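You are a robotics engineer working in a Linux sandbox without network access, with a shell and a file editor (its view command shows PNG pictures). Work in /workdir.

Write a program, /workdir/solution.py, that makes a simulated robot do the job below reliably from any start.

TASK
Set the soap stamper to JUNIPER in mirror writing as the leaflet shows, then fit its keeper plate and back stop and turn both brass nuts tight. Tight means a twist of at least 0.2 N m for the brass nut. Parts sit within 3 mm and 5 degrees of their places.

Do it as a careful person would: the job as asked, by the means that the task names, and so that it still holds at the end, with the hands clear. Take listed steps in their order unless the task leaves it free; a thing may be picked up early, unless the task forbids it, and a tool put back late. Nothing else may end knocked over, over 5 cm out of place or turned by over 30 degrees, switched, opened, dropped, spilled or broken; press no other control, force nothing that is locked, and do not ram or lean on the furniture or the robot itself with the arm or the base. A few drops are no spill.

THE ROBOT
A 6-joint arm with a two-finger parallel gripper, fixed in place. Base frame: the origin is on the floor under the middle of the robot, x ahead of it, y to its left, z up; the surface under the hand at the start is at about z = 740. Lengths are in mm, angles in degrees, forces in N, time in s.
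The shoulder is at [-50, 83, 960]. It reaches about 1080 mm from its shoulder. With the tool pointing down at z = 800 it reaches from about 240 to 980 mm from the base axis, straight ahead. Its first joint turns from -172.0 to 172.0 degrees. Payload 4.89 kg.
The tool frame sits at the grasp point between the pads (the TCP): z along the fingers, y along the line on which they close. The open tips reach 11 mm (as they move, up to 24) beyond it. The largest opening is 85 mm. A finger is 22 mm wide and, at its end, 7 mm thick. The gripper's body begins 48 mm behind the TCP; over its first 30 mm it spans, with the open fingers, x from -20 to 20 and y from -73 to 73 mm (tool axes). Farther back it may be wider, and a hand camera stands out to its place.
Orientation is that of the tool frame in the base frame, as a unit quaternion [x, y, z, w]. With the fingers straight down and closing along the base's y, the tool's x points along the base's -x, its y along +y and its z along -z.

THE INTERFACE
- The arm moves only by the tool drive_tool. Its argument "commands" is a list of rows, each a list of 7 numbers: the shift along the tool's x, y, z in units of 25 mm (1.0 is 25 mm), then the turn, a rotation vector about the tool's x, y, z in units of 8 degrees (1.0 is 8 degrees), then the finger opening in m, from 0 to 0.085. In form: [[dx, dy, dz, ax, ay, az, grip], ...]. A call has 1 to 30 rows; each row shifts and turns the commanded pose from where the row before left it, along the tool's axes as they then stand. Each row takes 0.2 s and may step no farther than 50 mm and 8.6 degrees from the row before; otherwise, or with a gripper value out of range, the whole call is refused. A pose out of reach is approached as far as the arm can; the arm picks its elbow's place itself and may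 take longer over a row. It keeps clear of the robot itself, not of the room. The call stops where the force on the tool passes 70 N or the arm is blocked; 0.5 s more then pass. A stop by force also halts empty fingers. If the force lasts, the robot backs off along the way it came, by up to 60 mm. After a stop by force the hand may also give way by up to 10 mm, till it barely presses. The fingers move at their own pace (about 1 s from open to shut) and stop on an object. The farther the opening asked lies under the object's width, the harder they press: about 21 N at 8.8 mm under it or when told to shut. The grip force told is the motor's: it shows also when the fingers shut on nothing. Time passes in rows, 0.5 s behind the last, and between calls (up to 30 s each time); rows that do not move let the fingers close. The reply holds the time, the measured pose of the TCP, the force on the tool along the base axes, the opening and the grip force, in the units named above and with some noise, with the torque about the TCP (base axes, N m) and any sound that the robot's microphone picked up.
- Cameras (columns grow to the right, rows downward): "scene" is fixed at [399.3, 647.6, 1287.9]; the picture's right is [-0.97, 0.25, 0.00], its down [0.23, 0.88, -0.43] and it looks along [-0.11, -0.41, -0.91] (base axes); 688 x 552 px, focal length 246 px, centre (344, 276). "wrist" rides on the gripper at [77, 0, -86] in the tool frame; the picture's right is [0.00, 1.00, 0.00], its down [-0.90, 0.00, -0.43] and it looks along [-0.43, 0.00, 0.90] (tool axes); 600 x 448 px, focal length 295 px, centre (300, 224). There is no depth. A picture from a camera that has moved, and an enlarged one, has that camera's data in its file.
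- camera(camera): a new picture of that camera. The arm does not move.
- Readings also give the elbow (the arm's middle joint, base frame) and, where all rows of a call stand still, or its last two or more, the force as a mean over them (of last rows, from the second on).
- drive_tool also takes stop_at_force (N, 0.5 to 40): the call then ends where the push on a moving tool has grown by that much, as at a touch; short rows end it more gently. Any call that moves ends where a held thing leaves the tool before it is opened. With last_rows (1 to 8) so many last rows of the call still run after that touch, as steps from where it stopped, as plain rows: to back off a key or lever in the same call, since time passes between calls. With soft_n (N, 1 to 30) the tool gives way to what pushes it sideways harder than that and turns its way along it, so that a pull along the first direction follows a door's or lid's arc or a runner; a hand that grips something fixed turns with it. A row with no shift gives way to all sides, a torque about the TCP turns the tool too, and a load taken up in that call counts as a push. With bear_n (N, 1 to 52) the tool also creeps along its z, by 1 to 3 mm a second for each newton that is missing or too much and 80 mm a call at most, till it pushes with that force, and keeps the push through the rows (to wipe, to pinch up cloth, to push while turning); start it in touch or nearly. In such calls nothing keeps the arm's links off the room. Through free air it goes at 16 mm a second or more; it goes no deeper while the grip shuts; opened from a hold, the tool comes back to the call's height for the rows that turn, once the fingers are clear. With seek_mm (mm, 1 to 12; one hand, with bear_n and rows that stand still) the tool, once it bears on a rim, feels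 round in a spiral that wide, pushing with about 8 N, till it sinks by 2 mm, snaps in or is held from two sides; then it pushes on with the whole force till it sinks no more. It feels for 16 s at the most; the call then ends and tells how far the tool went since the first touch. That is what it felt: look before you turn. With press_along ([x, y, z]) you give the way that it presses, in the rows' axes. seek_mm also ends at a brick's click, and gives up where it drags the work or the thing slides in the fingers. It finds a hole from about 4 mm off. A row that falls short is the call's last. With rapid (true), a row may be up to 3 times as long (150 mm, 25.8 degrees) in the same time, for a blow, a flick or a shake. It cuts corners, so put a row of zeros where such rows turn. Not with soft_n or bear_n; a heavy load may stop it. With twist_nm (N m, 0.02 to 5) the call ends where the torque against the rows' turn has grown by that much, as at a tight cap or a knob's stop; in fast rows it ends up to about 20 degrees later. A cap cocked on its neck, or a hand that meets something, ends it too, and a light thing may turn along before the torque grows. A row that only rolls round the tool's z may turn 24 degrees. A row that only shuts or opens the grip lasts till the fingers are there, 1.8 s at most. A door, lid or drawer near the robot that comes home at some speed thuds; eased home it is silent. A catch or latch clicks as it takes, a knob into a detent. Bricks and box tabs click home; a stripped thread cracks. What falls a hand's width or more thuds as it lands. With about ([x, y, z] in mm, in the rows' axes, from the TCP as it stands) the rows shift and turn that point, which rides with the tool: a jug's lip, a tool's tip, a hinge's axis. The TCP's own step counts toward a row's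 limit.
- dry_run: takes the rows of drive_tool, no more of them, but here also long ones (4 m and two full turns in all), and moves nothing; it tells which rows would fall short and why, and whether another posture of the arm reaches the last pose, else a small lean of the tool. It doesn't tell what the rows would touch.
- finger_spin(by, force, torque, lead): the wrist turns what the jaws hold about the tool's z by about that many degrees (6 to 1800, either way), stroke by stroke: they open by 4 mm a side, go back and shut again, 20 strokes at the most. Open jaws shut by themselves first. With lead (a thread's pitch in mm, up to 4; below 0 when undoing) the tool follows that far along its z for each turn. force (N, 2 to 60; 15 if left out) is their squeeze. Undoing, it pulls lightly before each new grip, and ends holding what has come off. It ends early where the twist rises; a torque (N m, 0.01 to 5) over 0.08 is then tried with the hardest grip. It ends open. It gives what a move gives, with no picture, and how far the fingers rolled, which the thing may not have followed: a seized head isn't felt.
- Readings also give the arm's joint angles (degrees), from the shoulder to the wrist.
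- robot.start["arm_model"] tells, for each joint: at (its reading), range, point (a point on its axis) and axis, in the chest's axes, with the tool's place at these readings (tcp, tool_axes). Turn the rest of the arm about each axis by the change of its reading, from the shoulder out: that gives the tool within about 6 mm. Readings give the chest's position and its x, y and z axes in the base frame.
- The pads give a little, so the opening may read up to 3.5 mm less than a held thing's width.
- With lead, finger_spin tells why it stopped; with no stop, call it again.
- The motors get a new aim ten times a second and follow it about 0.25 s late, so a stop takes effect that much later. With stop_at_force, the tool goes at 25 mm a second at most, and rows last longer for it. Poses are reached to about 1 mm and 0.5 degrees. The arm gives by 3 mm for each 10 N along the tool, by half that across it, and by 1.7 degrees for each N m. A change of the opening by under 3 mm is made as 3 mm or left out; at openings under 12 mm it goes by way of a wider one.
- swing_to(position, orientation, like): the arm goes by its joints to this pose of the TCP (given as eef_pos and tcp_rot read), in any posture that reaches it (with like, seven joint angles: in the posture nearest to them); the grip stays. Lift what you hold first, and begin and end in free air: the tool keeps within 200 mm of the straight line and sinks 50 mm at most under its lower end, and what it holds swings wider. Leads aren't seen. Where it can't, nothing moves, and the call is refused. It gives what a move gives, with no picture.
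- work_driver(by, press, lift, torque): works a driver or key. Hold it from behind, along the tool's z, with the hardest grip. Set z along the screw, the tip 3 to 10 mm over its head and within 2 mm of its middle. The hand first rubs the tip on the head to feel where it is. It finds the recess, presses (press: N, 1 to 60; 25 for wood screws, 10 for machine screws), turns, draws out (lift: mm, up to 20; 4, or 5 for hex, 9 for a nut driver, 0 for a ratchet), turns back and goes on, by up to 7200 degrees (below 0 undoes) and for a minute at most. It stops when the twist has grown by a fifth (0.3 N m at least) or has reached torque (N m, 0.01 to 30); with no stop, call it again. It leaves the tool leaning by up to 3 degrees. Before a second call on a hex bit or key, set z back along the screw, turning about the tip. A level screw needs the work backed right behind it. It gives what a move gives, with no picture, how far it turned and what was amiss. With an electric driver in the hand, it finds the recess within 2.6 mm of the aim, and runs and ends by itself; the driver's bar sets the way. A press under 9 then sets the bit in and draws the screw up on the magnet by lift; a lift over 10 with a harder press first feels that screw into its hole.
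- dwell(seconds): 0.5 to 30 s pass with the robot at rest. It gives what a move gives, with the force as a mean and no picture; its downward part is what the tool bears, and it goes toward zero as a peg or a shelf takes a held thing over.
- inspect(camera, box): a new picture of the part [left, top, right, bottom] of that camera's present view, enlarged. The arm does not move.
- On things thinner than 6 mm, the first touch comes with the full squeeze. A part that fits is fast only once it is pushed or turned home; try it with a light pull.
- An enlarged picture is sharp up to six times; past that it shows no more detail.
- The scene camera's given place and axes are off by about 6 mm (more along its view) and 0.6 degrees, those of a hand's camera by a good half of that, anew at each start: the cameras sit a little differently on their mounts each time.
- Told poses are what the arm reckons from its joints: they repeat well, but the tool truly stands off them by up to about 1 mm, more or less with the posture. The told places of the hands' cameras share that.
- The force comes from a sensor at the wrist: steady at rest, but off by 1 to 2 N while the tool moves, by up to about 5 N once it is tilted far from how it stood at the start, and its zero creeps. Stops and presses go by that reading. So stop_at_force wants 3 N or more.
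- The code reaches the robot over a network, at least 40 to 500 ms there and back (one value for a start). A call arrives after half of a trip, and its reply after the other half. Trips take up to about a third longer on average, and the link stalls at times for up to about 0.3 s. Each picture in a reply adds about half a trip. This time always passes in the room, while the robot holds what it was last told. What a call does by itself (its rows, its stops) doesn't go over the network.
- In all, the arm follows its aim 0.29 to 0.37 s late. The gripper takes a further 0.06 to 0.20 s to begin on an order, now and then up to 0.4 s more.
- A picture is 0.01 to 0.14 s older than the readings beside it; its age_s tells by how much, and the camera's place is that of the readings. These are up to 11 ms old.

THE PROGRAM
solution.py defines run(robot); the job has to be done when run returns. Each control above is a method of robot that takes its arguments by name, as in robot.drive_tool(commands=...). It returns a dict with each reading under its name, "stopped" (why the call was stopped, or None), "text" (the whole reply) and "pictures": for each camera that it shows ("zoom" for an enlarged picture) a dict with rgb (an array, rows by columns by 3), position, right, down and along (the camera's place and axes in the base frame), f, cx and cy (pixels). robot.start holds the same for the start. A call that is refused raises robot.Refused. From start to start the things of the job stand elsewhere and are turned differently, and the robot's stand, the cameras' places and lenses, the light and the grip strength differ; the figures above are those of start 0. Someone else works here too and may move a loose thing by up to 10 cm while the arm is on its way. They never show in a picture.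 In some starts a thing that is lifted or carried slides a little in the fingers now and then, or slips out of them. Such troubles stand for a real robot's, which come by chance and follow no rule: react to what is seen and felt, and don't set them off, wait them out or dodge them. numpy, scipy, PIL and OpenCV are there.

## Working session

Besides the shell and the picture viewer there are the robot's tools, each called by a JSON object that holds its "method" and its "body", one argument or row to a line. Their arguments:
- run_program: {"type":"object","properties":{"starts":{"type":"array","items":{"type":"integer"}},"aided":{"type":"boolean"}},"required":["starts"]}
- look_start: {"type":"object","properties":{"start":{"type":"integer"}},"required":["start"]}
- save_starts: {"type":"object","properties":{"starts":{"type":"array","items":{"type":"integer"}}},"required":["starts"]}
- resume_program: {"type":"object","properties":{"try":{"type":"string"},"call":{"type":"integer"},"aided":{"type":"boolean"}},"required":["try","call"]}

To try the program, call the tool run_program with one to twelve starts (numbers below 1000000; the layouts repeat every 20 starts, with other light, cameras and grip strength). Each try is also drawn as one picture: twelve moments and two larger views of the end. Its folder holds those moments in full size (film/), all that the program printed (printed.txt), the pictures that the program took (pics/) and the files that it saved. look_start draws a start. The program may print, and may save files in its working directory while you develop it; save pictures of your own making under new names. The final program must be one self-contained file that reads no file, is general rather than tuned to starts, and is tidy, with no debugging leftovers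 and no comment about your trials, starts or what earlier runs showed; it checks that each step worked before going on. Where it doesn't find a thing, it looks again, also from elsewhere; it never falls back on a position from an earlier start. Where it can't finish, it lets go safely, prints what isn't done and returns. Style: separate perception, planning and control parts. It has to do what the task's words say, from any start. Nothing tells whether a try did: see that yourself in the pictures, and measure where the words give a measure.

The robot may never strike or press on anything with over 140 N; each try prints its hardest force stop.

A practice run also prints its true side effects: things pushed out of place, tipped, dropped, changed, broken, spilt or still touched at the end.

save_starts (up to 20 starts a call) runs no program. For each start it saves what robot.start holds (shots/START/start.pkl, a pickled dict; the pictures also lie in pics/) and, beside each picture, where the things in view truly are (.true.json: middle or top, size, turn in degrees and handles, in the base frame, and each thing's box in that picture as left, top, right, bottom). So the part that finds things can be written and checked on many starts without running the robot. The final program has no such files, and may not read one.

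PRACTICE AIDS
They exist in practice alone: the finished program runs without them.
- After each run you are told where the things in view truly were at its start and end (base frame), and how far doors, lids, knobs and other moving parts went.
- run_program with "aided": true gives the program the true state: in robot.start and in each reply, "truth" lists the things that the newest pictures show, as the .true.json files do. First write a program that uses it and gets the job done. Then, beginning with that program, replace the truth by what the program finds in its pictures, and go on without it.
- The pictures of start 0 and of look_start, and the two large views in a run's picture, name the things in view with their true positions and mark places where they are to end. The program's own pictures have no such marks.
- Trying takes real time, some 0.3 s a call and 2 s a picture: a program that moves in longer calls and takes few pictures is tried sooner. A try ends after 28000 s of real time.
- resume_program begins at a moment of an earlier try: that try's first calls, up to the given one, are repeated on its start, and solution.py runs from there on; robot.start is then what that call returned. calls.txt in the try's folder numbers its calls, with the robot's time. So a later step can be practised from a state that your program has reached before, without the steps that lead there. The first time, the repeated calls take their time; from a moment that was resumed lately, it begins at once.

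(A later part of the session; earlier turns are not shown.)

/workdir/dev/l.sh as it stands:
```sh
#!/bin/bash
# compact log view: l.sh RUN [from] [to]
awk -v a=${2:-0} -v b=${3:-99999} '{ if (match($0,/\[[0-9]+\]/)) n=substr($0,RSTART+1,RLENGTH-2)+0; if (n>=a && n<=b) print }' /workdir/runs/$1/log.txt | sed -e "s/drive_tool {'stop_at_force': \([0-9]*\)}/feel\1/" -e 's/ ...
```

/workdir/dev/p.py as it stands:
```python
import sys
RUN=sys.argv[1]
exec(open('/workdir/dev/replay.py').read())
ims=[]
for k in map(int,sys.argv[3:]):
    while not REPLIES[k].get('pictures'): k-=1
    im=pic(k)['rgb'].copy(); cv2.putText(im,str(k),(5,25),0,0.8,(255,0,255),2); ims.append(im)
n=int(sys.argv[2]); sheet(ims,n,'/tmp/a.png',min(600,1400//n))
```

{"method": "run_program", "body": {
  "starts": [140,141,143,145,147,150,152,154],
  "aided": true
}}

```text
start 140: the program ran to its end; ended at 1098 s after 535 calls; force stops 0; side effects: none; picture: runs/023_start140/film.png
truly, at the start (base frame, mm): stamp bed middle [616.0, 338.0, 762.0], turned -46.0 degrees; letter j block middle [545.0, 698.0, 752.0], turned -108.0 degrees; letter u block middle [645.0, 695.0, 763.0], turned 47.0 degrees; letter n block middle [685.0, 498.0, 763.0], turned -90.0 degrees; letter i block middle [626.0, 547.0, 763.0], turned -170.0 degrees; letter p block middle [563.0, 732.0, 754.0], turned 64.0 degrees; letter e block middle [585.0, 592.0, 763.0], turned 77.0 degrees; letter r block middle [548.0, 631.0, 752.0], turned -88.0 degrees; keeper plate middle [611.0, 44.0, 764.0], turned -90.0 degrees; back stop middle [691.0, 44.0, 776.0], turned -90.0 degrees; brass nut middle [691.0, 141.0, 758.0], turned 90.0 degrees; brass nut middle [678.0, -41.0, 758.0], turned -119.0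 degrees; fittings board middle [651.0, 44.0, 750.0], turned -90.0 degrees; soap stamper leaflet middle [865.0, 309.0, 873.0], turned -86.0 degrees; face cloth middle [611.0, -257.0, 760.0], its own corners [[631.0, -183.0, 745.0], [555.0, -246.0, 743.0], [589.0, -400.0, 743.0], [707.0, -196.0, 745.0]], 35% lying open; letter a block middle [615.0, 498.0, 763.0], turned -90.0 degrees
truly, at the end (base frame, mm): stamp bed middle [615.0, 337.0, 762.0], turned -46.0 degrees; letter u block middle [635.0, 316.0, 768.0], turned -46.0 degrees; letter n block middle [625.0, 326.0, 768.0], turned 134.0 degrees; letter i block middle [616.0, 337.0, 768.0], turned -46.0 degrees; letter p block middle [606.0, 347.0, 768.0], turned -46.0 degrees; letter e block middle [596.0, 357.0, 768.0], turned -46.0 degrees; letter r block middle [586.0, 367.0, 768.0], turned -46.0 degrees; keeper plate middle [615.0, 337.0, 771.0], turned -46.0 degrees; back stop middle [642.0, 363.0, 769.0], turned 134.0 degrees; brass nut middle [559.0, 394.0, 783.0], turned -123.0 degrees; letter a block middle [615.0, 498.0, 763.0], turned -90.0 degrees; letter l block middle [615.0, 636.0, 763.0], turned -90.0 degrees; type board middle [650.0, 590.0, 744.0], turned -90.0 degrees; letter t block middle [685.0, 590.0, 763.0], turned -90.0 degrees
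Mishap: the block J slipped from the fingers
Mishap: the block E slipped from the fingers
Mishap: the block R slipped from the fingers
Mishap: the nut slipped from the fingers
The stamper is set and its nuts are tight.

start 141: the program ran to its end; ended at 1261 s after 533 calls; force stops 0; side effects: none; picture: runs/023_start141/film.png
truly, at the start (base frame, mm): stamp bed middle [554.0, 161.0, 762.0], turned -122.0 degrees; letter j block middle [539.0, 385.0, 763.0], turned 152.0 degrees; letter u block middle [562.0, 555.0, 763.0], turned 98.0 degrees; letter n block middle [635.0, 348.0, 763.0], turned -90.0 degrees; letter i block middle [592.0, 422.0, 763.0], turned 131.0 degrees; letter p block middle [511.0, 546.0, 754.0], turned -129.0 degrees; letter e block middle [619.0, 494.0, 763.0], turned -24.0 degrees; letter r block middle [508.0, 326.0, 747.0], turned -70.0 degrees; keeper plate middle [560.0, -100.0, 764.0], turned -90.0 degrees; back stop middle [640.0, -100.0, 776.0], turned -90.0 degrees; brass nut middle [618.0, -175.0, 758.0], turned -146.0 degrees; brass nut middle [595.0, -233.0, 749.0], turned -73.0 degrees; letter a block middle [565.0, 348.0, 763.0], turned -90.0 degrees; letter l block middle [565.0, 486.0, 763.0], turned -90.0 degrees; type board middle [600.0, 440.0, 744.0], turned -90.0 degrees; letter t block middle [635.0, 440.0, 763.0], turned -90.0 degrees
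truly, at the end (base frame, mm): stamp bed middle [553.0, 161.0, 762.0], turned -122.0 degrees; letter j block middle [531.0, 125.0, 768.0], turned -122.0 degrees; letter u block middle [538.0, 137.0, 768.0], turned -122.0 degrees; letter n block middle [545.0, 149.0, 768.0], turned 58.0 degrees; letter i block middle [553.0, 160.0, 768.0], turned -122.0 degrees; letter p block middle [560.0, 172.0, 768.0], turned -122.0 degrees; letter e block middle [568.0, 184.0, 768.0], turned -122.0 degrees; letter r block middle [575.0, 197.0, 768.0], turned -122.0 degrees; keeper plate middle [552.0, 161.0, 771.0], turned -122.0 degrees; back stop middle [584.0, 142.0, 769.0], turned -122.0 degrees; brass nut middle [596.0, 229.0, 783.0], turned -135.0 degrees; brass nut middle [511.0, 93.0, 783.0], turned -74.0 degrees; letter a block middle [565.0, 348.0, 763.0], turned -90.0 degrees; type board middle [600.0, 440.0, 744.0], turned -90.0 degrees; letter l block middle [565.0, 486.0, 763.0], turned -90.0 degrees; letter t block middle [636.0, 440.0, 763.0], turned -91.0 degrees
Mishap: the block J slipped from the fingers
Mishap: the block P did not go in
Mishap: the block E slipped from the fingers
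Mishap: the nut slipped from the fingers
The stamper is set and its nuts are tight.

start 143: the program ran to its end; ended at 1861 s after 849 calls; force stops 0; side effects: none; picture: runs/023_start143/film.png
truly, at the start (base frame, mm): stamp bed middle [614.0, 139.0, 762.0], turned 18.0 degrees; letter j block middle [632.0, 529.0, 754.0], turned 104.0 degrees; letter u block middle [589.0, 475.0, 763.0], turned -162.0 degrees; letter n block middle [664.0, 347.0, 763.0], turned 25.0 degrees; letter i block middle [671.0, 423.0, 763.0], turned 161.0 degrees; letter p block middle [585.0, 387.0, 763.0], turned -82.0 degrees; letter e block middle [676.0, 472.0, 763.0], turned 153.0 degrees; letter r block middle [566.0, 332.0, 754.0], turned -76.0 degrees; keeper plate middle [590.0, -131.0, 764.0], turned -95.0 degrees; back stop middle [670.0, -138.0, 776.0], turned -95.0 degrees; brass nut middle [635.0, -231.0, 758.0], turned -85.0 degrees; brass nut middle [650.0, -292.0, 749.0], turned -18.0 degrees; fittings board middle [630.0, -135.0, 750.0], turned -95.0 degrees; soap stamper leaflet middle [876.0, 97.0, 873.0], turned -90.0 degrees
truly, at the end (base frame, mm): stamp bed middle [614.0, 139.0, 762.0], turned 18.0 degrees; letter j block middle [654.0, 152.0, 768.0], turned 18.0 degrees; letter u block middle [641.0, 148.0, 768.0], turned 18.0 degrees; letter n block middle [628.0, 144.0, 768.0], turned -162.0 degrees; letter i block middle [614.0, 140.0, 768.0], turned 18.0 degrees; letter p block middle [601.0, 135.0, 768.0], turned 18.0 degrees; letter e block middle [588.0, 130.0, 768.0], turned 18.0 degrees; letter r block middle [573.0, 126.0, 768.0], turned 18.0 degrees; keeper plate middle [614.0, 139.0, 771.0], turned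 -162.0 degrees; back stop middle [439.0, 289.0, 765.0], turned 37.0 degrees; brass nut middle [538.0, 114.0, 785.0], turned 9.0 degrees; brass nut middle [690.0, 164.0, 785.0], turned 83.0 degrees; letter a block middle [615.0, 298.0, 763.0], turned -90.0 degrees; letter l block middle [615.0, 436.0, 763.0], turned -90.0 degrees; type board middle [650.0, 390.0, 744.0], turned -90.0 degrees; letter t block middle [685.0, 390.0, 763.0], turned -90.0 degrees
Mishap: the block P did not go in
Mishap: the fingers missed the block E
Mishap: the back stop slipped from the fingers
Mishap: the back stop is the other way round
Mishap: the bed is not to be found
Mishap: the back stop did not go in
Mishap: the back stop did not go in
Mishap: the back stop did not go in
Mishap: the back stop did not go in
Mishap: the back stop did not go in
Mishap: the back stop did not go in
Mishap: the back stop did not go in
Mishap: the back stop did not go in
Mishap: the back stop did not go in
Mishap: the back stop did not go in
Not done: the back stop is not in place; the right nut is not tight; the left nut is not tight

start 145: the program ran to its end; ended at 4112 s after 2478 calls; force stops 0; side effects: none; picture: runs/023_start145/film.png
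truly, at the start (base frame, mm): stamp bed middle [573.0, 153.0, 762.0], turned -143.0 degrees; letter j block middle [659.0, 373.0, 763.0], turned -99.0 degrees; letter u block middle [660.0, 546.0, 763.0], turned -59.0 degrees; letter n block middle [671.0, 339.0, 763.0], turned -88.0 degrees; letter i block middle [646.0, 429.0, 763.0], turned 21.0 degrees; letter p block middle [564.0, 491.0, 747.0], turned 172.0 degrees; letter e block middle [768.0, 514.0, 754.0], turned 76.0 degrees; letter r block middle [560.0, 366.0, 747.0], turned 153.0 degrees; keeper plate middle [600.0, -105.0, 764.0], turned -101.0 degrees; back stop middle [679.0, -120.0, 776.0], turned -101.0 degrees; brass nut middle [697.0, -25.0, 758.0], turned 79.0 degrees; brass nut middle [637.0, -209.0, 758.0], turned -155.0 degrees; fittings board middle [639.0, -113.0, 750.0], turned -101.0 degrees; face cloth middle [611.0, -407.0, 760.0], its own corners [[631.0, -333.0, 745.0], [555.0, -396.0, 743.0], [589.0, -550.0, 743.0], [707.0, -346.0, 745.0]], 35% lying open; soap stamper leaflet middle [874.0, 107.0, 873.0], turned -95.0 degrees
truly, at the end (base frame, mm): stamp bed middle [573.0, 153.0, 762.0], turned -143.0 degrees; letter j block middle [538.0, 127.0, 768.0], turned 37.0 degrees; letter u block middle [550.0, 135.0, 768.0], turned -143.0 degrees; letter n block middle [561.0, 143.0, 768.0], turned 37.0 degrees; letter i block middle [572.0, 152.0, 768.0], turned 37.0 degrees; letter p block middle [584.0, 161.0, 768.0], turned -143.0 degrees; letter e block middle [595.0, 169.0, 768.0], turned -143.0 degrees; letter r block middle [607.0, 178.0, 768.0], turned -143.0 degrees; keeper plate middle [600.0, -105.0, 764.0], turned -101.0 degrees; back stop middle [679.0, -120.0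, 776.0], turned -101.0 degrees; brass nut middle [697.0, -25.0, 758.0], turned 79.0 degrees; brass nut middle [637.0, -209.0, 758.0], turned -155.0 degrees; letter a block middle [615.0, 348.0, 763.0], turned -90.0 degrees; letter l block middle [615.0, 486.0, 763.0], turned -90.0 degrees; type board middle [650.0, 440.0, 744.0], turned -90.0 degrees; letter t block middle [685.0, 440.0, 763.0], turned -90.0 degrees
Mishap: the row leaves no room for the last block
Mishap: there is no free way for the arm
Mishap: there is no free way for the arm
Mishap: it is not to be found
Mishap: it is not to be found
Mishap: it is not to be found
Mishap: it is not to be found
Mishap: it is not to be found
Mishap: it is not to be found
Mishap: it is not to be found
Mishap: it is not to be found
Mishap: it is not to be found
Mishap: it is not to be found
Mishap: it is not to be found
Not done: the block J is not in place; the block U is not in place; the block N is not in place; the block I is not in place; the block P is not in place; the block E is not in place; the block R is not in place; the keeper plate is not in place; the right nut is not in place; the left nut is not in place; the back stop is not in place; the right nut is not tight; the left nut is not tight

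start 147: the program ran to its end; ended at 1020 s after 456 calls; force stops 0; side effects: none; picture: runs/023_start147/film.png
truly, at the start (base frame, mm): stamp bed middle [703.0, 212.0, 762.0], turned 108.0 degrees; letter j block middle [705.0, 525.0, 763.0], turned -117.0 degrees; letter u block middle [615.0, 520.0, 754.0], turned -69.0 degrees; letter n block middle [749.0, 532.0, 763.0], turned -28.0 degrees; letter i block middle [716.0, 415.0, 763.0], turned 34.0 degrees; letter p block middle [682.0, 431.0, 763.0], turned -5.0 degrees; letter e block middle [637.0, 454.0, 763.0], turned -53.0 degrees; letter r block middle [686.0, 633.0, 754.0], turned -160.0 degrees; keeper plate middle [660.0, -50.0, 764.0], turned -90.0 degrees; back stop middle [709.0, -42.0, 774.0], turned -90.0 degrees; brass nut middle [740.0, 47.0, 758.0], turned 90.0 degrees; brass nut middle [641.0, -190.0, 749.0], turned -94.0 degrees
truly, at the end (base frame, mm): stamp bed middle [703.0, 212.0, 762.0], turned 108.0 degrees; letter u block middle [695.0, 240.0, 768.0], turned 108.0 degrees; letter n block middle [699.0, 226.0, 768.0], turned -72.0 degrees; letter i block middle [703.0, 213.0, 768.0], turned -72.0 degrees; letter p block middle [708.0, 200.0, 768.0], turned 108.0 degrees; letter e block middle [712.0, 186.0, 768.0], turned 108.0 degrees; letter r block middle [717.0, 173.0, 768.0], turned 108.0 degrees; keeper plate middle [704.0, 212.0, 771.0], turned 108.0 degrees; back stop middle [668.0, 200.0, 769.0], turned -72.0 degrees; brass nut middle [678.0, 288.0, 783.0], turned 95.0 degrees; brass nut middle [728.0, 136.0, 783.0], turned -153.0 degrees; fittings board middle [700.0, -50.0, 750.0], turned -90.0 degrees; letter a block middle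 [665.0, 398.0, 763.0], turned -90.0 degrees
Mishap: the block E did not go in
Mishap: the fingers missed the block E
Mishap: the back stop slipped from the fingers
The stamper is set and its nuts are tight.

start 150: the program ran to its end; ended at 3744 s after 2343 calls; force stops 0; side effects: none; picture: runs/023_start150/film.png
truly, at the start (base frame, mm): stamp bed middle [603.0, 226.0, 762.0], turned -82.0 degrees; letter j block middle [650.0, 632.0, 747.0], turned -116.0 degrees; letter n block middle [743.0, 452.0, 763.0], turned 91.0 degrees; letter i block middle [602.0, 396.0, 752.0], turned 106.0 degrees; letter p block middle [637.0, 574.0, 763.0], turned 107.0 degrees; letter e block middle [741.0, 521.0, 763.0], turned 98.0 degrees; letter r block middle [611.0, 477.0, 754.0], turned -91.0 degrees; keeper plate middle [660.0, -50.0, 764.0], turned -90.0 degrees; back stop middle [705.0, -33.0, 763.0], turned 90.0 degrees; brass nut middle [740.0, 47.0, 758.0], turned 90.0 degrees; brass nut middle [709.0, -192.0, 749.0], turned 90.0 degrees; letter a block middle [665.0, 398.0, 763.0], turned -90.0 degrees; letter l block middle [665.0, 536.0, 763.0], turned -90.0 degrees; type board middle [700.0, 490.0, 744.0], turned -90.0 degrees; letter t block middle [735.0, 490.0, 763.0], turned -90.0 degrees
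truly, at the end (base frame, mm): stamp bed middle [603.0, 226.0, 762.0], turned -82.0 degrees; letter j block middle [610.0, 184.0, 768.0], turned -82.0 degrees; letter u block middle [607.0, 198.0, 768.0], turned -82.0 degrees; letter n block middle [604.0, 223.0, 768.0], turned -81.0 degrees; letter i block middle [567.0, 347.0, 752.0], turned 176.0 degrees; letter p block middle [637.0, 574.0, 763.0], turned 107.0 degrees; letter e block middle [741.0, 521.0, 763.0], turned 98.0 degrees; letter r block middle [611.0, 477.0, 754.0], turned -91.0 degrees; keeper plate middle [660.0, -50.0, 764.0], turned -90.0 degrees; back stop middle [705.0, -33.0, 763.0], turned 90.0 degrees; brass nut middle [740.0, 47.0, 758.0], turned 90.0 degrees; brass nut middle [709.0, -192.0, 749.0], turned 90.0 degrees; letter a block middle [665.0, 398.0, 763.0], turned -90.0 degrees; letter l block middle [665.0, 536.0, 763.0], turned -90.0 degrees; type board middle [700.0, 490.0, 744.0], turned -90.0 degrees; letter t block middle [735.0, 490.0, 763.0], turned -90.0 degrees
Mishap: the block J slipped from the fingers
Mishap: the block slipped from the fingers
Mishap: the block I slipped from the fingers
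Mishap: there is no free way for the arm
Mishap: it is not to be found
Mishap: it is not to be found
Mishap: it is not to be found
Mishap: it is not to be found
Mishap: it is not to be found
Mishap: it is not to be found
Mishap: it is not to be found
Mishap: it is not to be found
Mishap: it is not to be found
Mishap: it is not to be found
Mishap: it is not to be found
Mishap: it is not to be found
Not done: the block I is not in place; the block P is not in place; the block E is not in place; the block R is not in place; the keeper plate is not in place; the right nut is not in place; the left nut is not in place; the back stop is not in place; the right nut is not tight; the left nut is not tight

start 152: the program ran to its end; ended at 1743 s after 747 calls; force stops 0; side effects: none; picture: runs/023_start152/film.png
truly, at the start (base frame, mm): stamp bed middle [603.0, 279.0, 762.0], turned -14.0 degrees; letter j block middle [607.0, 554.0, 747.0], turned -123.0 degrees; letter u block middle [715.0, 736.0, 747.0], turned -132.0 degrees; letter n block middle [735.0, 498.0, 763.0], turned -90.0 degrees; letter i block middle [730.0, 674.0, 763.0], turned -114.0 degrees; letter p block middle [611.0, 720.0, 754.0], turned -50.0 degrees; letter e block middle [688.0, 574.0, 763.0], turned -83.0 degrees; letter r block middle [674.0, 671.0, 763.0], turned -16.0 degrees; keeper plate middle [660.0, 50.0, 764.0], turned -90.0 degrees; back stop middle [751.0, -25.0, 756.0], turned -178.0 degrees; brass nut middle [739.0, 132.0, 758.0], turned 46.0 degrees; brass nut middle [750.0, -96.0, 753.0], turned 7.0 degrees; fittings board middle [700.0, 50.0, 750.0], turned -90.0 degrees; soap stamper leaflet middle [941.0, 243.0, 873.0], turned -92.0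 degrees
truly, at the end (base frame, mm): stamp bed middle [603.0, 279.0, 762.0], turned -14.0 degrees; letter j block middle [645.0, 269.0, 768.0], turned -14.0 degrees; letter u block middle [631.0, 272.0, 768.0], turned -14.0 degrees; letter n block middle [617.0, 275.0, 768.0], turned 166.0 degrees; letter i block middle [604.0, 279.0, 768.0], turned 166.0 degrees; letter p block middle [590.0, 282.0, 768.0], turned -14.0 degrees; letter e block middle [577.0, 285.0, 768.0], turned -14.0 degrees; letter r block middle [563.0, 288.0, 768.0], turned -13.0 degrees; keeper plate middle [603.0, 279.0, 771.0], turned -14.0 degrees; back stop middle [612.0, 315.0, 769.0], turned 166.0 degrees; brass nut middle [525.0, 298.0, 783.0], turned 74.0 degrees; brass nut middle [681.0, 260.0, 783.0], turned -3.0 degrees; letter a block middle [665.0, 498.0, 763.0], turned -90.0 degrees
Mishap: the block P did not go in
Mishap: the back stop is the other way round
Mishap: the back stop slipped from the fingers
The stamper is set and its nuts are tight.

start 154: the program ran to its end; ended at 3334 s after 1597 calls; force stops 0; side effects: none; picture: runs/023_start154/film.png
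truly, at the start (base frame, mm): stamp bed middle [545.0, 232.0, 762.0], turned 158.0 degrees; letter j block middle [500.0, 562.0, 747.0], turned -65.0 degrees; letter u block middle [554.0, 462.0, 763.0], turned -89.0 degrees; letter n block middle [541.0, 428.0, 763.0], turned 89.0 degrees; letter i block middle [596.0, 484.0, 763.0], turned -18.0 degrees; letter p block middle [633.0, 531.0, 763.0], turned -31.0 degrees; letter e block middle [510.0, 477.0, 757.0], turned 101.0 degrees; letter r block middle [545.0, 632.0, 754.0], turned 65.0 degrees; keeper plate middle [560.0, -50.0, 764.0], turned -90.0 degrees; back stop middle [641.0, -24.0, 776.0], turned 151.0 degrees; brass nut middle [640.0, 47.0, 758.0], turned 90.0 degrees; brass nut middle [491.0, -229.0, 749.0], turned -156.0 degrees; letter a block middle [562.0, 387.0, 763.0], turned -90.0 degrees; letter l block middle [561.0, 525.0, 763.0], turned -90.0 degrees
truly, at the end (base frame, mm): stamp bed middle [545.0, 232.0, 762.0], turned 158.0 degrees; letter j block middle [462.0, 48.0, 754.0], turned -173.0 degrees; letter u block middle [414.0, 456.0, 754.0], turned -128.0 degrees; letter n block middle [422.0, 467.0, 754.0], turned 52.0 degrees; letter i block middle [519.0, 116.0, 754.0], turned 21.0 degrees; letter p block middle [534.0, 120.0, 754.0], turned -165.0 degrees; letter e block middle [548.0, 125.0, 754.0], turned -159.0 degrees; letter r block middle [439.0, 120.0, 754.0], turned 18.0 degrees; keeper plate middle [560.0, -50.0, 764.0], turned -90.0 degrees; back stop middle [641.0, -24.0, 776.0], turned 151.0 degrees; brass nut middle [640.0, 47.0, 758.0], turned 90.0 degrees; brass nut middle [491.0, -229.0, 749.0], turned -156.0 degrees; fittings board middle [600.0, -50.0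, 750.0], turned -90.0 degrees; letter a block middle [563.0, 387.0, 763.0], turned -90.0 degrees
Mishap: the block P is not where it was
Mishap: the block E does not sit right
Mishap: the fingers missed the block J
Mishap: the block J could not be lined up
Not done: the block J is not in place; the block U is not in place; the block N is not in place; the block I is not in place; the block P is not in place; the block E is not in place; the block R is not in place; the keeper plate is not in place; the right nut is not in place; the left nut is not in place; the back stop is not in place; the right nut is not tight; the left nut is not tight
```

```bash
cd /workdir
for s in 150 143 145 154; do echo == $s; grep -n "FAULT\|Mishap\|DROPPED" runs/023_start$s/log.txt | cut -d: -f2- | cut -c1-70 | head -12; done
```

```text
== 150
>>> [104] Mishap: the block J slipped from the fingers
>>> [143] Mishap: the block slipped from the fingers
[259] FAULT bed 13
>>> [289] Mishap: the block I slipped from the fingers
>>> [1023] Mishap: there is no free way for the arm
>>> [2341] Mishap: it is not to be found
>>> [2342] Mishap: it is not to be found
>>> [2342] Mishap: it is not to be found
>>> [2342] Mishap: it is not to be found
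>>> [2342] Mishap: it is not to be found
>>> [2342] Mishap: it is not to be found
>>> [2342] Mishap: it is not to be found
== 143
[124] FAULT bed 17
[208] FAULT flip block P
>>> [220] Mishap: the block P did not go in
>>> [263] Mishap: the fingers missed the block E
[356] FAULT bed 64
[430] FAULT bed 65
[434] DROPPED back stop [622.8 -20.  823. ] tilt 0 s0.79 ~back stop d=
>>> [434] Mishap: the back stop slipped from the fingers
[463] FAULT stopflip
>>> [477] Mishap: the back stop is the other way round
>>> [520] Mishap: the bed is not to be found
>>> [551] Mishap: the back stop did not go in
== 145
[81] FAULT flip block J
[130] FAULT bed 49
[198] FAULT bed 68
>>> [244] Mishap: the row leaves no room for the last block
>>> [1087] Mishap: there is no free way for the arm
>>> [1553] Mishap: there is no free way for the arm
>>> [2476] Mishap: it is not to be found
>>> [2477] Mishap: it is not to be found
>>> [2477] Mishap: it is not to be found
>>> [2477] Mishap: it is not to be found
>>> [2477] Mishap: it is not to be found
>>> [2477] Mishap: it is not to be found
== 154
[92] FAULT flip block J
[185] FAULT bed 67
>>> [211] Mishap: the block P is not where it was
[251] FAULT bed 82
[560] FAULT bed 64
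>>> [629] Mishap: the block E does not sit right
>>> [1366] Mishap: the fingers missed the block J
>>> [1588] Mishap: the block J could not be lined up
```

```bash
cd /workdir && dev/l.sh 023_start150 280 420 | head -60; sed -n 286,292p runs/023_start150/calls.txt | cut -c1-200
```

```text
[280] track block N [604.4 223.4 767.3] tilt 0 s0.93 ~letter n d=[ 0.44 0.38 -0.65] tilt 0 dyaw -0.3 [17.45 0.03 14. ] r[0. 0. 0.2]
[280] TAKE block I [602. 396.5 751.5] tilt 90 s0.83 ~letter i d=[ 0.03 0.5 -0.47] tilt 90 dyaw 0.3 lean 24 w14.0 o30.0 cpu 67
[282] track block I [602.6 396.3 751.6] tilt 90 s0.84 ~letter i d=[ 0.59 0.29 -0.42] tilt 90 dyaw -0.2 
[287] SET [462. 480. 740.] lean 66
[289] drive_tool {} stop=row 8: the held thing left the too F=[-1.4, 0.8, -2.3] gap=1.6
>>> [289] Mishap: the block I slipped from the fingers
[289] lose block I [527.1 435.5 795.8] tilt 49 s0.84 ~letter r d=[-83.93 -41.46 41.83] tilt 0 dyaw -127.8
[290] look_over [527. 436. 740.] (180, 1)
[293] glance block [557.9 348.4 765.6] tilt 106 s0.63 ~letter i d=[-9.14 1.42 13.63] tilt 90 dyaw -10.7 
[298] examine [558. 348. 766.] -> None
[298] look_over [527. 436. 740.] (110, 1)
[301] glance block I [563.3 358.6 765.9] tilt 90 s0.77 ~letter i d=[-3.7 11.61 13.85] tilt 90 dyaw 1.8 
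[308] examine [563. 359. 766.] -> None
[308] look_over [552. 503. 740.] (110, 1)
[312] glance block I [564.4 361.9 765.8] tilt 90 s0.76 ~letter i d=[-2.6 14.88 13.83] tilt 90 dyaw 1.2 
[318] examine [564. 362. 766.] -> None
[318] look_over [527. 436. 740.] (180, 1)
[321] glance block [558. 351.9 765.8] tilt 90 s0.69 ~letter i d=[-9.04 4.94 13.82] tilt 90 dyaw 3.6 
[326] examine [558. 352. 766.] -> None
[326] look_over [552. 503. 740.] (180, 1)
[329] glance block [559.5 354.8 765.8] tilt 90 s0.70 ~letter i d=[-7.46 7.76 13.83] tilt 90 dyaw 1.6 
[335] examine [560. 355. 766.] -> None
[335] look_over [527. 436. 740.] (250, 2)
[338] glance block [563.7 344.7 765.8] tilt 90 s0.75 ~letter i d=[-3.35 -2.33 13.83] tilt 90 dyaw -0.8 
[345] examine [564. 345. 766.] -> None
[349] examine [590. 306. 780.] -> None
[353] examine [599. 275. 766.] -> None
[357] examine [629. 265. 766.] -> None
[357] look_over [552. 503. 740.] (250, 2)
[360] glance block [564.7 347.4 765.8] tilt 90 s0.83 ~letter i d=[-2.33 0.43 13.83] tilt 90 dyaw 0.0 
[369] examine [565. 347. 766.] -> None
[373] examine [590. 306. 780.] -> None
[377] examine [575. 320. 780.] -> None
[381] examine [619. 342. 766.] -> None
[385] examine [599. 324. 780.] -> None
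[389] examine [635. 706. 752.] -> None
[389] look_over [ 690. -129. 750.] (180, 1)
[397] look_over [690. 31. 750.] (180, 1)
[407] look_over [690. 411. 744.] (180, 1)
[410] glance block [566. 349.4 765.8] tilt 90 s0.71 ~letter i d=[-1.04 2.42 13.85] tilt 90 dyaw 1.6 
286 462.6 s drive_tool
287 463.9 s drive_tool
288 464.9 s drive_tool
289 467.1 s drive_tool
290 468.9 s drive_tool
291 472.2 s drive_tool
292 472.2 s camera
```

View /workdir/runs/023_start150/film.png

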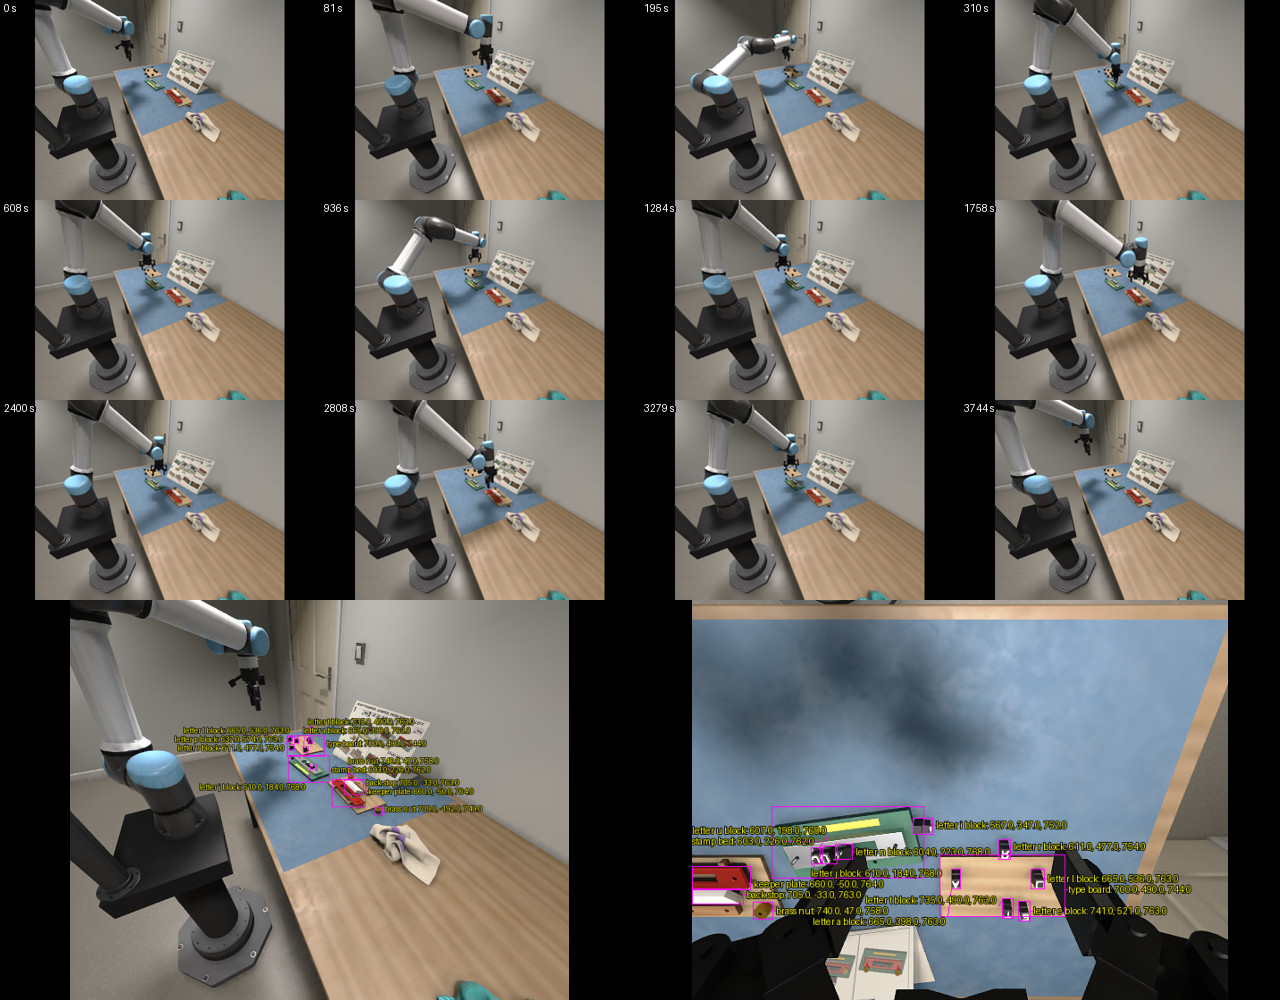

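```bash
cd /workdir && for s in 150 143 145 154 140 141 147 152; do echo == $s; grep "FAULT bed\|  bed " runs/023_start$s/log.txt | sed -e 's/  */ /g' | grep -A3 "FAULT" | cut -c1-70 | grep -v '^--' | paste -sd' ' | sed -e 's/\[[0-9]*\] FAULT/\nFAULT/g' -e 's/ 7[34][0-9]\.[0-9]* *\]/]/g' -e 's/bed //g'; done; dev/l.sh 023_start143 505 560
```

```text
== 150

FAULT 13 [264] True [601.91 239.98] -81.47 s0.74 [269] True [601.69 239.76] -81.46 s0.71 [279] True [601.83 240.62] -81.50 s0.71
== 143

FAULT 17 [130] False [620.59 122.7] 22.90 s0.18 [134] True [612.1 137.6] 17.85 s0.80 [137] True [613.07 138.07] 17.97 s0.84 
FAULT 64 [361] False [594.91 199.14] 37.32 s0.32 [364] True [611.98 137.27] 17.97 s0.61 [367] True [613.3 138.15] 17.77 s0.85 
FAULT 65 [511] False [551.87 159.38] 17.90 s0.25 [515] False [611.79 138.03] 18.10 s0.48 [520] False [612.23 136.82] -162.87 s0.38
== 145

FAULT 49 [134] False [594.19 108.68] -128.28 s0.13 [138] True [572.58 153.76] -142.67 s0.85 [141] True [573.05 153.36] -142.57 s0.87 
FAULT 68 [203] False [627.92 193.68] -155.87 s0.13 [207] True [572.73 153.42] -142.66 s0.85 [210] True [573.01 153.48] -142.59 s0.86
== 154

FAULT 67 [191] False [501.34 282.7] 149.07 s0.13 [195] False [535.53 235.98] 158.28 s0.51 [198] True [545.87 232.13] 158.30 s0.81 
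FAULT 82 [256] False [567.67 152.74] 163.02 s0.13 [260] True [545.23 231.79] 158.28 s0.85 [263] True [544.85 231.53] 158.28 s0.87 
FAULT 64 [565] False [605.32 252.81] 143.73 s0.14 [569] True [545.42 231.7] 158.28 s0.88 [572] True [544.96 231.52] 158.31 s0.88
== 140

FAULT 79 [130] False [645.8 409.91] -34.95 s0.16 [133] True [615.28 337.34] -45.94 s0.86 [136] True [615.27 337.24] -45.86 s0.82 
FAULT 99 [209] False [586.27 242.27] -62.20 s0.12 [213] True [615.62 336.72] -46.08 s0.79 [216] True [615.02 336.72] -46.00 s0.89
== 141

FAULT 77 [94] False [566.88 84.96] -107.44 s0.11 [97] True [554.3 160.61] -122.15 s0.89 [121] True [554.18 160.97] -122.04 s0.87 
FAULT 90 [167] False [468.9 131.7] -103.65 s0.12 [171] False [548.89 163.56] -121.13 s0.43 [174] True [553.67 160.79] -122.16 s0.85 
FAULT 55 [336] False [580.78 208.59] -105.38 s0.19 [340] True [553.86 160.79] -122.11 s0.83 [343] True [554.16 161.01] -122.09 s0.86
== 147

FAULT 36 [107] False [730.38 186.12] 117.05 s0.16 [111] True [703.96 210.7] 108.16 s0.82 [114] True [704.36 210.8] 108.02 s0.83
== 152

FAULT 35 [254] False [617.36 309.98] -26.05 s0.23 [258] True [604.31 278.11] -13.70 s0.86 [261] True [604.4 278.36] -13.62 s0.90 
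FAULT 92 [316] False [670.46 214.17] -12.52 s0.25 [320] True [604.07 277.99] -13.64 s0.82 [323] True [604.2 278.28] -13.61 s0.89 
FAULT 49 [697] False [582.28 322.13] -8.84 s0.28 [705] True [604.25 277.54] -13.58 s0.67 [709] True [603.92 278.05] -13.73 s0.80
[505] load [ 0.37 -0.15 0.47] [0.2 0. 0.2] s0.78 d=[-0.05 0.14 -0.48] tilt 90 dyaw -101.2
[510] load [-0.1 -0.14 -0.12] [ 0.2 -0.1 0.1] s0.73 d=[-0.05 -0.29 -0.84] tilt 1 dyaw 179.9
[511] bed False [551.87 159.38 740.34] 17.90 s0.25
[515] bed False [611.79 138.03 740.15] 18.10 s0.48
[520] bed False [612.23 136.82 740.15] -162.87 s0.38
>>> [520] Mishap: the bed is not to be found
[520] SET [462. -72. 740.] lean 38
[525] feel3 stop=row 9F=[-0.4, 0.8, -0.1] gap=14.0
[528] glance back stop [461.2 -72.5 765.2] tilt 0 s0.83 ~back stop d=[-1.77 -0.52 0.25] tilt 0 dyaw 179.7 
[532] examine [461. -73. 765.] -> back stop [462.2 -72.7 764.8] tilt 0 s0.79 ~back stop d=[-0.85 -0.71 -0.17] tilt 0 dyaw 179.7
[532] TAKE back stop [462.2 -72.7 764.8] tilt 0 s0.79 ~back stop d=[-0.85 -0.71 -0.17] tilt 0 dyaw 179.7 lean 0 w14.0 o30.0 cpu 112
[534] track back stop [462.1 -72.7 765. ] tilt 0 s0.84 ~back stop d=[-0.93 -0.72 -0. ] tilt 0 dyaw 179.8 
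[539] load [-0.45 0.07 0. ] [-0.1 -0.5 0.1] s0.71 d=[-0.28 -0.16 -0.03] tilt 0 dyaw 179.5
[544] load [ 0.02 -0.11 -0.24] [-0.1 0.1 0.1] s0.76 d=[-0.72 -0.65 0.78] tilt 1 dyaw 179.8
[545] bed True [613.13 138.3 740.47] -162.25 s0.56
[547] feel8 stop= F=[-1.0, 0.2, -0.1] gap=14.0
[547] at [ 0.02 36.69 17.7 ] r[-0. 0. 0.]
[548] feel8 stop= F=[-0.8, 0.4, -0.2] gap=14.0
[548] at [ 0.05 36.79 15.8 ] r[-0. 0. 0.]
[549] feel8 stop=row 4F=[-1.4, 0.0, 1.7] gap=14.0
[549] at [-0.04 36.82 14.1 ] r[-0. 0. 0.]
[550] feel8 stop=row 4F=[-0.8, 0.1, 1.5] gap=14.0
[550] at [ 0.15 36.76 14.1 ] r[-0. 0. 0.]
[551] drive_tool {'bear_n': 10, 'seek_mm': 2.5} stop= F=[-1.6, -2.4, 9.2] gap=14.0
[551] the tool went since the first touch: [-1.2, 0.0, -0.4]
[551] at [ 1.5 36.95 13.8 ] r[ 0.2 0.2 -0.4]
>>> [551] Mishap: the back stop did not go in
[552] SET [438. 288. 740.] lean 0
[557] feel3 stop=row 9F=[-1.0, -0.2, 0.8] gap=14.0
[560] glance back stop [437.6 287.7 765. ] tilt 0 s0.79 ~back stop d=[-0.38 -1.26 0.03] tilt 0 dyaw -0.7 
```

```bash
cd /workdir && nproc; dev/l.sh 023_start145 72 95; echo ...; dev/l.sh 023_start145 236 360 | grep -v " at \[\|feel\|  *load\| bed " | head -50; echo =======; dev/l.sh 023_start154 200 700 | grep -v " at \[\|feel\|  *load\| bed \|track\|glance\|SET" | cut -c1-110 | head -70
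```

```text
2
[73] leaflet [914.4 103.9 839.9] tilt 61 s0.93 ~soap stam d=[ 40.35 -3.09 -33.09] tilt 0 dyaw -0.4 sure
[73] bed [573. 153.4 762.1] tilt 0 s0.00 ~stamp bed d=[-0.02 0.44 0.08] tilt 0 dyaw 0.3 
[73] keeper plate [ 599.9 -104. 763.9] tilt 0 s0.80 ~keeper pl d=[-0.14 1.04 -0.08] tilt 0 dyaw 0.1 sure
[73] type board [649.6 441.4 744.6] tilt 0 s0.91 ~type boar d=[-0.45 1.35 0.56] tilt 0 dyaw 0.1 sure
[73] fittings board [ 639.3 -111.9 750.6] tilt 0 s0.67 ~fittings d=[0.34 1.12 0.65] tilt 0 dyaw 0.1 sure
[73] dismissed 17
[73] TAKE block J [658.8 374.3 762.6] tilt 0 s0.84 ~letter j d=[-0.24 1.28 -0.4 ] tilt 0 dyaw -0.3 lean 0 w18.0 o34.0 cpu 38
[75] track block J [659.2 373.9 762.7] tilt 0 s0.91 ~letter j d=[ 0.25 0.95 -0.28] tilt 0 dyaw -0.0 
[80] load [ 0.54 0.31 -0.01] [ 0.2 0.6 -0.2] s0.89 d=[-0.11 1.01 -0.23] tilt 0 dyaw 0.3
[81] FAULT flip block J
[86] load [0.01 0.08 0.1 ] [ 0.1 0.1 -0.2] s0.78 d=[ 0.15 0.9 -0.52] tilt 1 dyaw -179.5
[87] bed True [572.91 153.4 740.25] -142.65 s0.87
[89] feel6 stop= F=[-0.1, 0.4, -0.1] gap=18.0
[89] at [40.25 0.15 35.64] r[-0.1 0.2 0.1]
[90] at [41.43 -0.12 32.54] r[-0.1 0.2 0.1]
[91] at [40.47 0.11 29.44] r[-0.1 0.2 0.1]
[92] at [40.59 0.51 15.15] r[-0.2 0.4 0.1]
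[93] at [43.1 0.41 14.77] r[-0.1 0.6 0.2]
...
[244] track block E [595.5 170.6 767.7] tilt 0 s0.90 ~letter e d=[ 0.49 0.58 -0.32] tilt 0 dyaw 0.1 [-28.53 -0.27 14.03] r[ 0. 0. -0.3]
>>> [244] Mishap: the row leaves no room for the last block
[245] TAKE block E [595.5 170.6 767.7] tilt 0 s0.90 ~letter e d=[ 0.49 0.58 -0.32] tilt 0 dyaw 0.1 lean 0 w18.0 o34.0 cpu 45
[247] track block E [595.4 170.6 767.7] tilt 0 s0.92 ~letter e d=[ 0.43 0.59 -0.28] tilt 0 dyaw -0.1 
[268] track block E [595.8 170. 767.8] tilt 0 s0.88 ~letter e d=[ 0.78 1.03 -0.21] tilt 0 dyaw 0.6 [-28.48 0.39 14.06] r[0. 0. 0.3]
[270] read block [559.9 367.1 747.1] tilt 90 s0.89 ~letter r d=[-0.13 1.05 0.05] tilt 90 dyaw 54.9
[270] TAKE block [559.9 367.1 747.1] tilt 90 s0.89 ~letter r d=[-0.13 1.05 0.05] tilt 90 dyaw 54.9 lean 24 w24.0 o40.0 cpu 45
[272] track block [560.2 367.1 747.2] tilt 90 s0.81 ~letter r d=[0.16 1.11 0.25] tilt 90 dyaw 50.8 
[277] SET [438. 336. 740.] lean 66
[285] glance block R [438.9 336.1 753.7] tilt 0 s0.83 ~letter r d=[ 0.86 1.11 -0.33] tilt 0 dyaw -0.2 sure
[285] TAKE block R [438.9 336.1 753.7] tilt 0 s0.83 ~letter r d=[ 0.86 1.11 -0.33] tilt 0 dyaw -0.2 lean 0 w18.0 o34.0 cpu 46
[288] track block R [438.6 335.8 753.8] tilt 0 s0.93 ~letter r d=[ 0.56 0.82 -0.24] tilt 0 dyaw -0.5 
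[306] drive_tool {'bear_n': 9, 'seek_mm': 2.5} stop=row 10: it sank and bears again, o F=[-0.1, 1.0, 0.4] gap=18.0
[306] the tool went since the first touch: [-0.1, 0.1, -12.1] | stopped in row 10: it sank and bears again, or is held from two sides; the commanded p
[310] track block R [607.5 178.7 767.8] tilt 0 s0.88 ~letter r d=[ 0.49 0.73 -0.23] tilt 0 dyaw 0.0 [-42.83 0.51 14.06] r[ 0. 0. -0.3]
[319] row doubtful ['J'] [ 42.23 28.69 14.68 0.59 -13.56 -28.19 -42.79]
[323] examine [539. 128. 768.] -> None
[323] look_over [ 629. -192. 751.] (180, 1)
[331] look_over [629. -32. 751.] (180, 1)
[338] look_over [640. 361. 745.] (180, 1)
[345] look_over [640. 521. 745.] (180, 1)
[349] look_over [ 370. -160. 740.] (180, 1)
[352] glance block [ 554.5 -208.7 755.9] tilt 90 s0.53 ~brass nut d=[-82.54 0.27 -2.12] tilt 0 dyaw -128.8 
[357] examine [ 554. -209. 756.] -> None
[357] look_over [370. 60. 740.] (180, 1)
[360] look_over [370. 280. 740.] (180, 1)
=======
[211] lose block P [556.4 226.4 767. ] tilt 0 s0.54 ~letter p d=[-2.61 -0.6 -1. ] tilt 0 dyaw 0.4
>>> [211] Mishap: the block P is not where it was
[212] look_over [556. 226. 740.] (180, 1)
[220] examine [573. 222. 767.] -> block P [558.9 225.8 767. ] tilt 0 s0.75 ~letter p d=[-0.12 -1.22 -1. ] tilt
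[220] TAKE block P [558.9 225.8 767. ] tilt 0 s0.75 ~letter p d=[-0.12 -1.22 -1. ] tilt 0 dyaw -0.3 lean 0 w18
[243] TAKE block E [510.9 476.9 756.1] tilt 21 s0.85 ~letter e d=[ 0.94 -0.14 -0.87] tilt 22 dyaw 0.5 lean 21 
[273] TAKE block R [545.4 631.8 753. ] tilt 0 s0.87 ~letter r d=[ 0.41 -0.24 -0.98] tilt 0 dyaw -1.0 lean 0 w1
[304] row doubtful ['J'] [ 42.46 28.83 14.89 0.88 -13.2 -27.77 -42.51]
[308] examine [506. 247. 767.] -> None
[308] look_over [556. 226. 740.] (110, 1)
[313] look_over [556. 226. 740.] (180, 1)
[317] look_over [556. 226. 740.] (250, 2)
[329] examine [564. 53. 760.] -> None
[333] examine [646. 19. 760.] -> None
[337] examine [619. 28. 760.] -> None
[341] examine [637. 76. 752.] -> None
[345] examine [570. 75. 752.] -> None
[349] examine [536. -1. 778.] -> None
[349] look_over [ 590. -130. 750.] (180, 1)
[358] look_over [590. 30. 750.] (180, 1)
[361] look_over [587. 399. 744.] (180, 1)
[368] look_over [587. 559. 744.] (180, 1)
[372] look_over [ 370. -160. 740.] (180, 1)
[377] look_over [370. 60. 740.] (180, 1)
[381] look_over [370. 280. 740.] (180, 1)
[383] look_over [370. 500. 740.] (180, 1)
[385] look_over [ 590. -160. 740.] (180, 1)
[388] look_over [590. 60. 740.] (180, 1)
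[392] TAKE block R [584.5 215.3 767. ] tilt 0 s0.89 ~letter r d=[-0.54 -0.67 -0.97] tilt 0 dyaw 0.6 lean 0 w18
[408] TAKE block E [570.7 220.6 767. ] tilt 0 s0.87 ~letter e d=[-0.3 -1.38 -0.98] tilt 0 dyaw 0.4 lean 0 w18.
[423] TAKE block P [557.3 226.3 767. ] tilt 0 s0.87 ~letter p d=[ 0.28 -0.69 -1.01] tilt 0 dyaw 0.6 lean 0 w18
[438] TAKE block I [544.3 231.8 767. ] tilt 0 s0.87 ~letter i d=[ 0.31 -1.2 -1.04] tilt 0 dyaw -178.4 lean 0 w
[453] TAKE block N [531.5 237.5 767. ] tilt 0 s0.87 ~letter n d=[-0.51 -0.55 -1.01] tilt 0 dyaw -179.7 lean 0 
[468] TAKE block U [518.5 242.5 767. ] tilt 0 s0.89 ~letter u d=[ 0.49 -0.48 -0.99] tilt 0 dyaw -0.4 lean 0 w1
[483] TAKE block J [504.4 247.6 767. ] tilt 0 s0.76 ~letter j d=[-1.61 -1.37 -0.97] tilt 2 dyaw -0.9 lean 0 w1
[506] TAKE block U [367. 263.6 753.1] tilt 0 s0.90 ~letter u d=[ 0.01 -0.38 -0.94] tilt 0 dyaw 0.4 lean 0 w18.
[529] TAKE block N [510.5 143.7 753.1] tilt 0 s0.86 ~letter n d=[-0.45 -1.25 -0.91] tilt 0 dyaw -0.3 lean 0 w1
[552] TAKE block I [390.5 359.2 753.1] tilt 0 s0.87 ~letter i d=[ 0.51 -0.8 -0.88] tilt 0 dyaw 0.3 lean 0 w18.
[582] TAKE block P [605.8 311. 753.1] tilt 0 s0.87 ~letter p d=[-0.19 -0.97 -0.93] tilt 0 dyaw 0.1 lean 0 w18.
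[605] TAKE block E [414.7 455.9 753.1] tilt 0 s0.91 ~letter e d=[ 0.71 -1.12 -0.92] tilt 0 dyaw -0.0 lean 0 w1
>>> [629] Mishap: the block E does not sit right
[639] row doubtful ['J', 'U', 'N', 'I', 'P'] [ 40.88 27.41 14.11 0.68 -12.8 ]
[643] examine [557. 227. 767.] -> None
[647] examine [544. 232. 767.] -> None
[651] examine [532. 237. 767.] -> None
[655] examine [519. 242. 767.] -> None
[659] examine [506. 247. 767.] -> None
[659] look_over [556. 226. 740.] (110, 1)
[665] look_over [556. 226. 740.] (180, 1)
[675] examine [531. 239. 767.] -> None
[675] look_over [556. 226. 740.] (250, 2)
[689] examine [529. 250. 760.] -> block N [531.8 237. 767.1] tilt 0 s0.72 ~letter n d=[ 0.81 -0.97 -0.94] tilt
[693] examine [589. 68. 760.] -> None
[697] examine [561. 53. 760.] -> None
```

```bash
cd /workdir && dev/l.sh 023_start154 600 640 | cut -c1-140; python3 dev/p.py 023_start154 2 629 633 636 639
```

```text
[600] at [-15.54 0.05 15.76] r[ 0.4 0.1 -0.3]
[601] at [-12.63 0.16 15.84] r[ 0.3 0.4 -0.3]
[604] bed True [545.11 231.62 739.46] 158.36 s0.88
[605] track block P [557.3 226.3 767. ] tilt 0 s0.86 ~letter p d=[ 0.27 -0.69 -1. ] tilt 0 dyaw -0.1 [-13.27 0.44 14.03] r[ 0. 0. -0.5]
[605] TAKE block E [414.7 455.9 753.1] tilt 0 s0.91 ~letter e d=[ 0.71 -1.12 -0.92] tilt 0 dyaw -0.0 lean 0 w18.0 o34.0 cpu 124
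[607] track block E [414.8 455.8 753.2] tilt 0 s0.94 ~letter e d=[ 0.8 -1.24 -0.84] tilt 0 dyaw 0.1 
[612] load [-0.15 -0.23 -0. ] [ 0. 0.5 -0. ] s0.90 d=[ 0.64 -0.58 -1.17] tilt 0 dyaw -0.1
[617] load [ 0.02 -0.02 0.04] [-0. 0.1 0. ] s0.90 d=[-0.03 -0.74 -0.94] tilt 0 dyaw 0.4
[618] bed True [544.76 231.84 739.55] 158.29 s0.87
[620] feel6 stop= F=[-0.4, 0.4, 0.6] gap=18.0
[620] at [-29.56 -0.19 35.59] r[0.4 0.1 0. ]
[621] at [-28.69 0.25 32. ] r[0.4 0. 0. ]
[622] at [-29.82 -0.08 29.89] r[0.4 0.1 0. ]
[623] at [-29.41 -0.02 14.09] r[0.4 0.1 0. ]
[625] at [-27.2 -0.09 15.39] r[0.4 0.2 0. ]
[628] bed True [545.11 231.6 739.55] 158.33 s0.91
[629] track block E [570.9 221.6 767.1] tilt 0 s0.85 ~letter e d=[-0.09 -0.38 -0.88] tilt 0 dyaw 0.1 [-27.61 -0.27 14.06] r[ 0. 0. -1.2]
>>> [629] Mishap: the block E does not sit right
[632] bed True [545.43 231.82 739.46] 158.42 s0.89
[635] bed True [545.72 231.98 739.61] 158.43 s0.83
[638] bed True [545. 231.8 739.53] 158.58 s0.92
[639] row doubtful ['J', 'U', 'N', 'I', 'P'] [ 40.88 27.41 14.11 0.68 -12.8 ]
```

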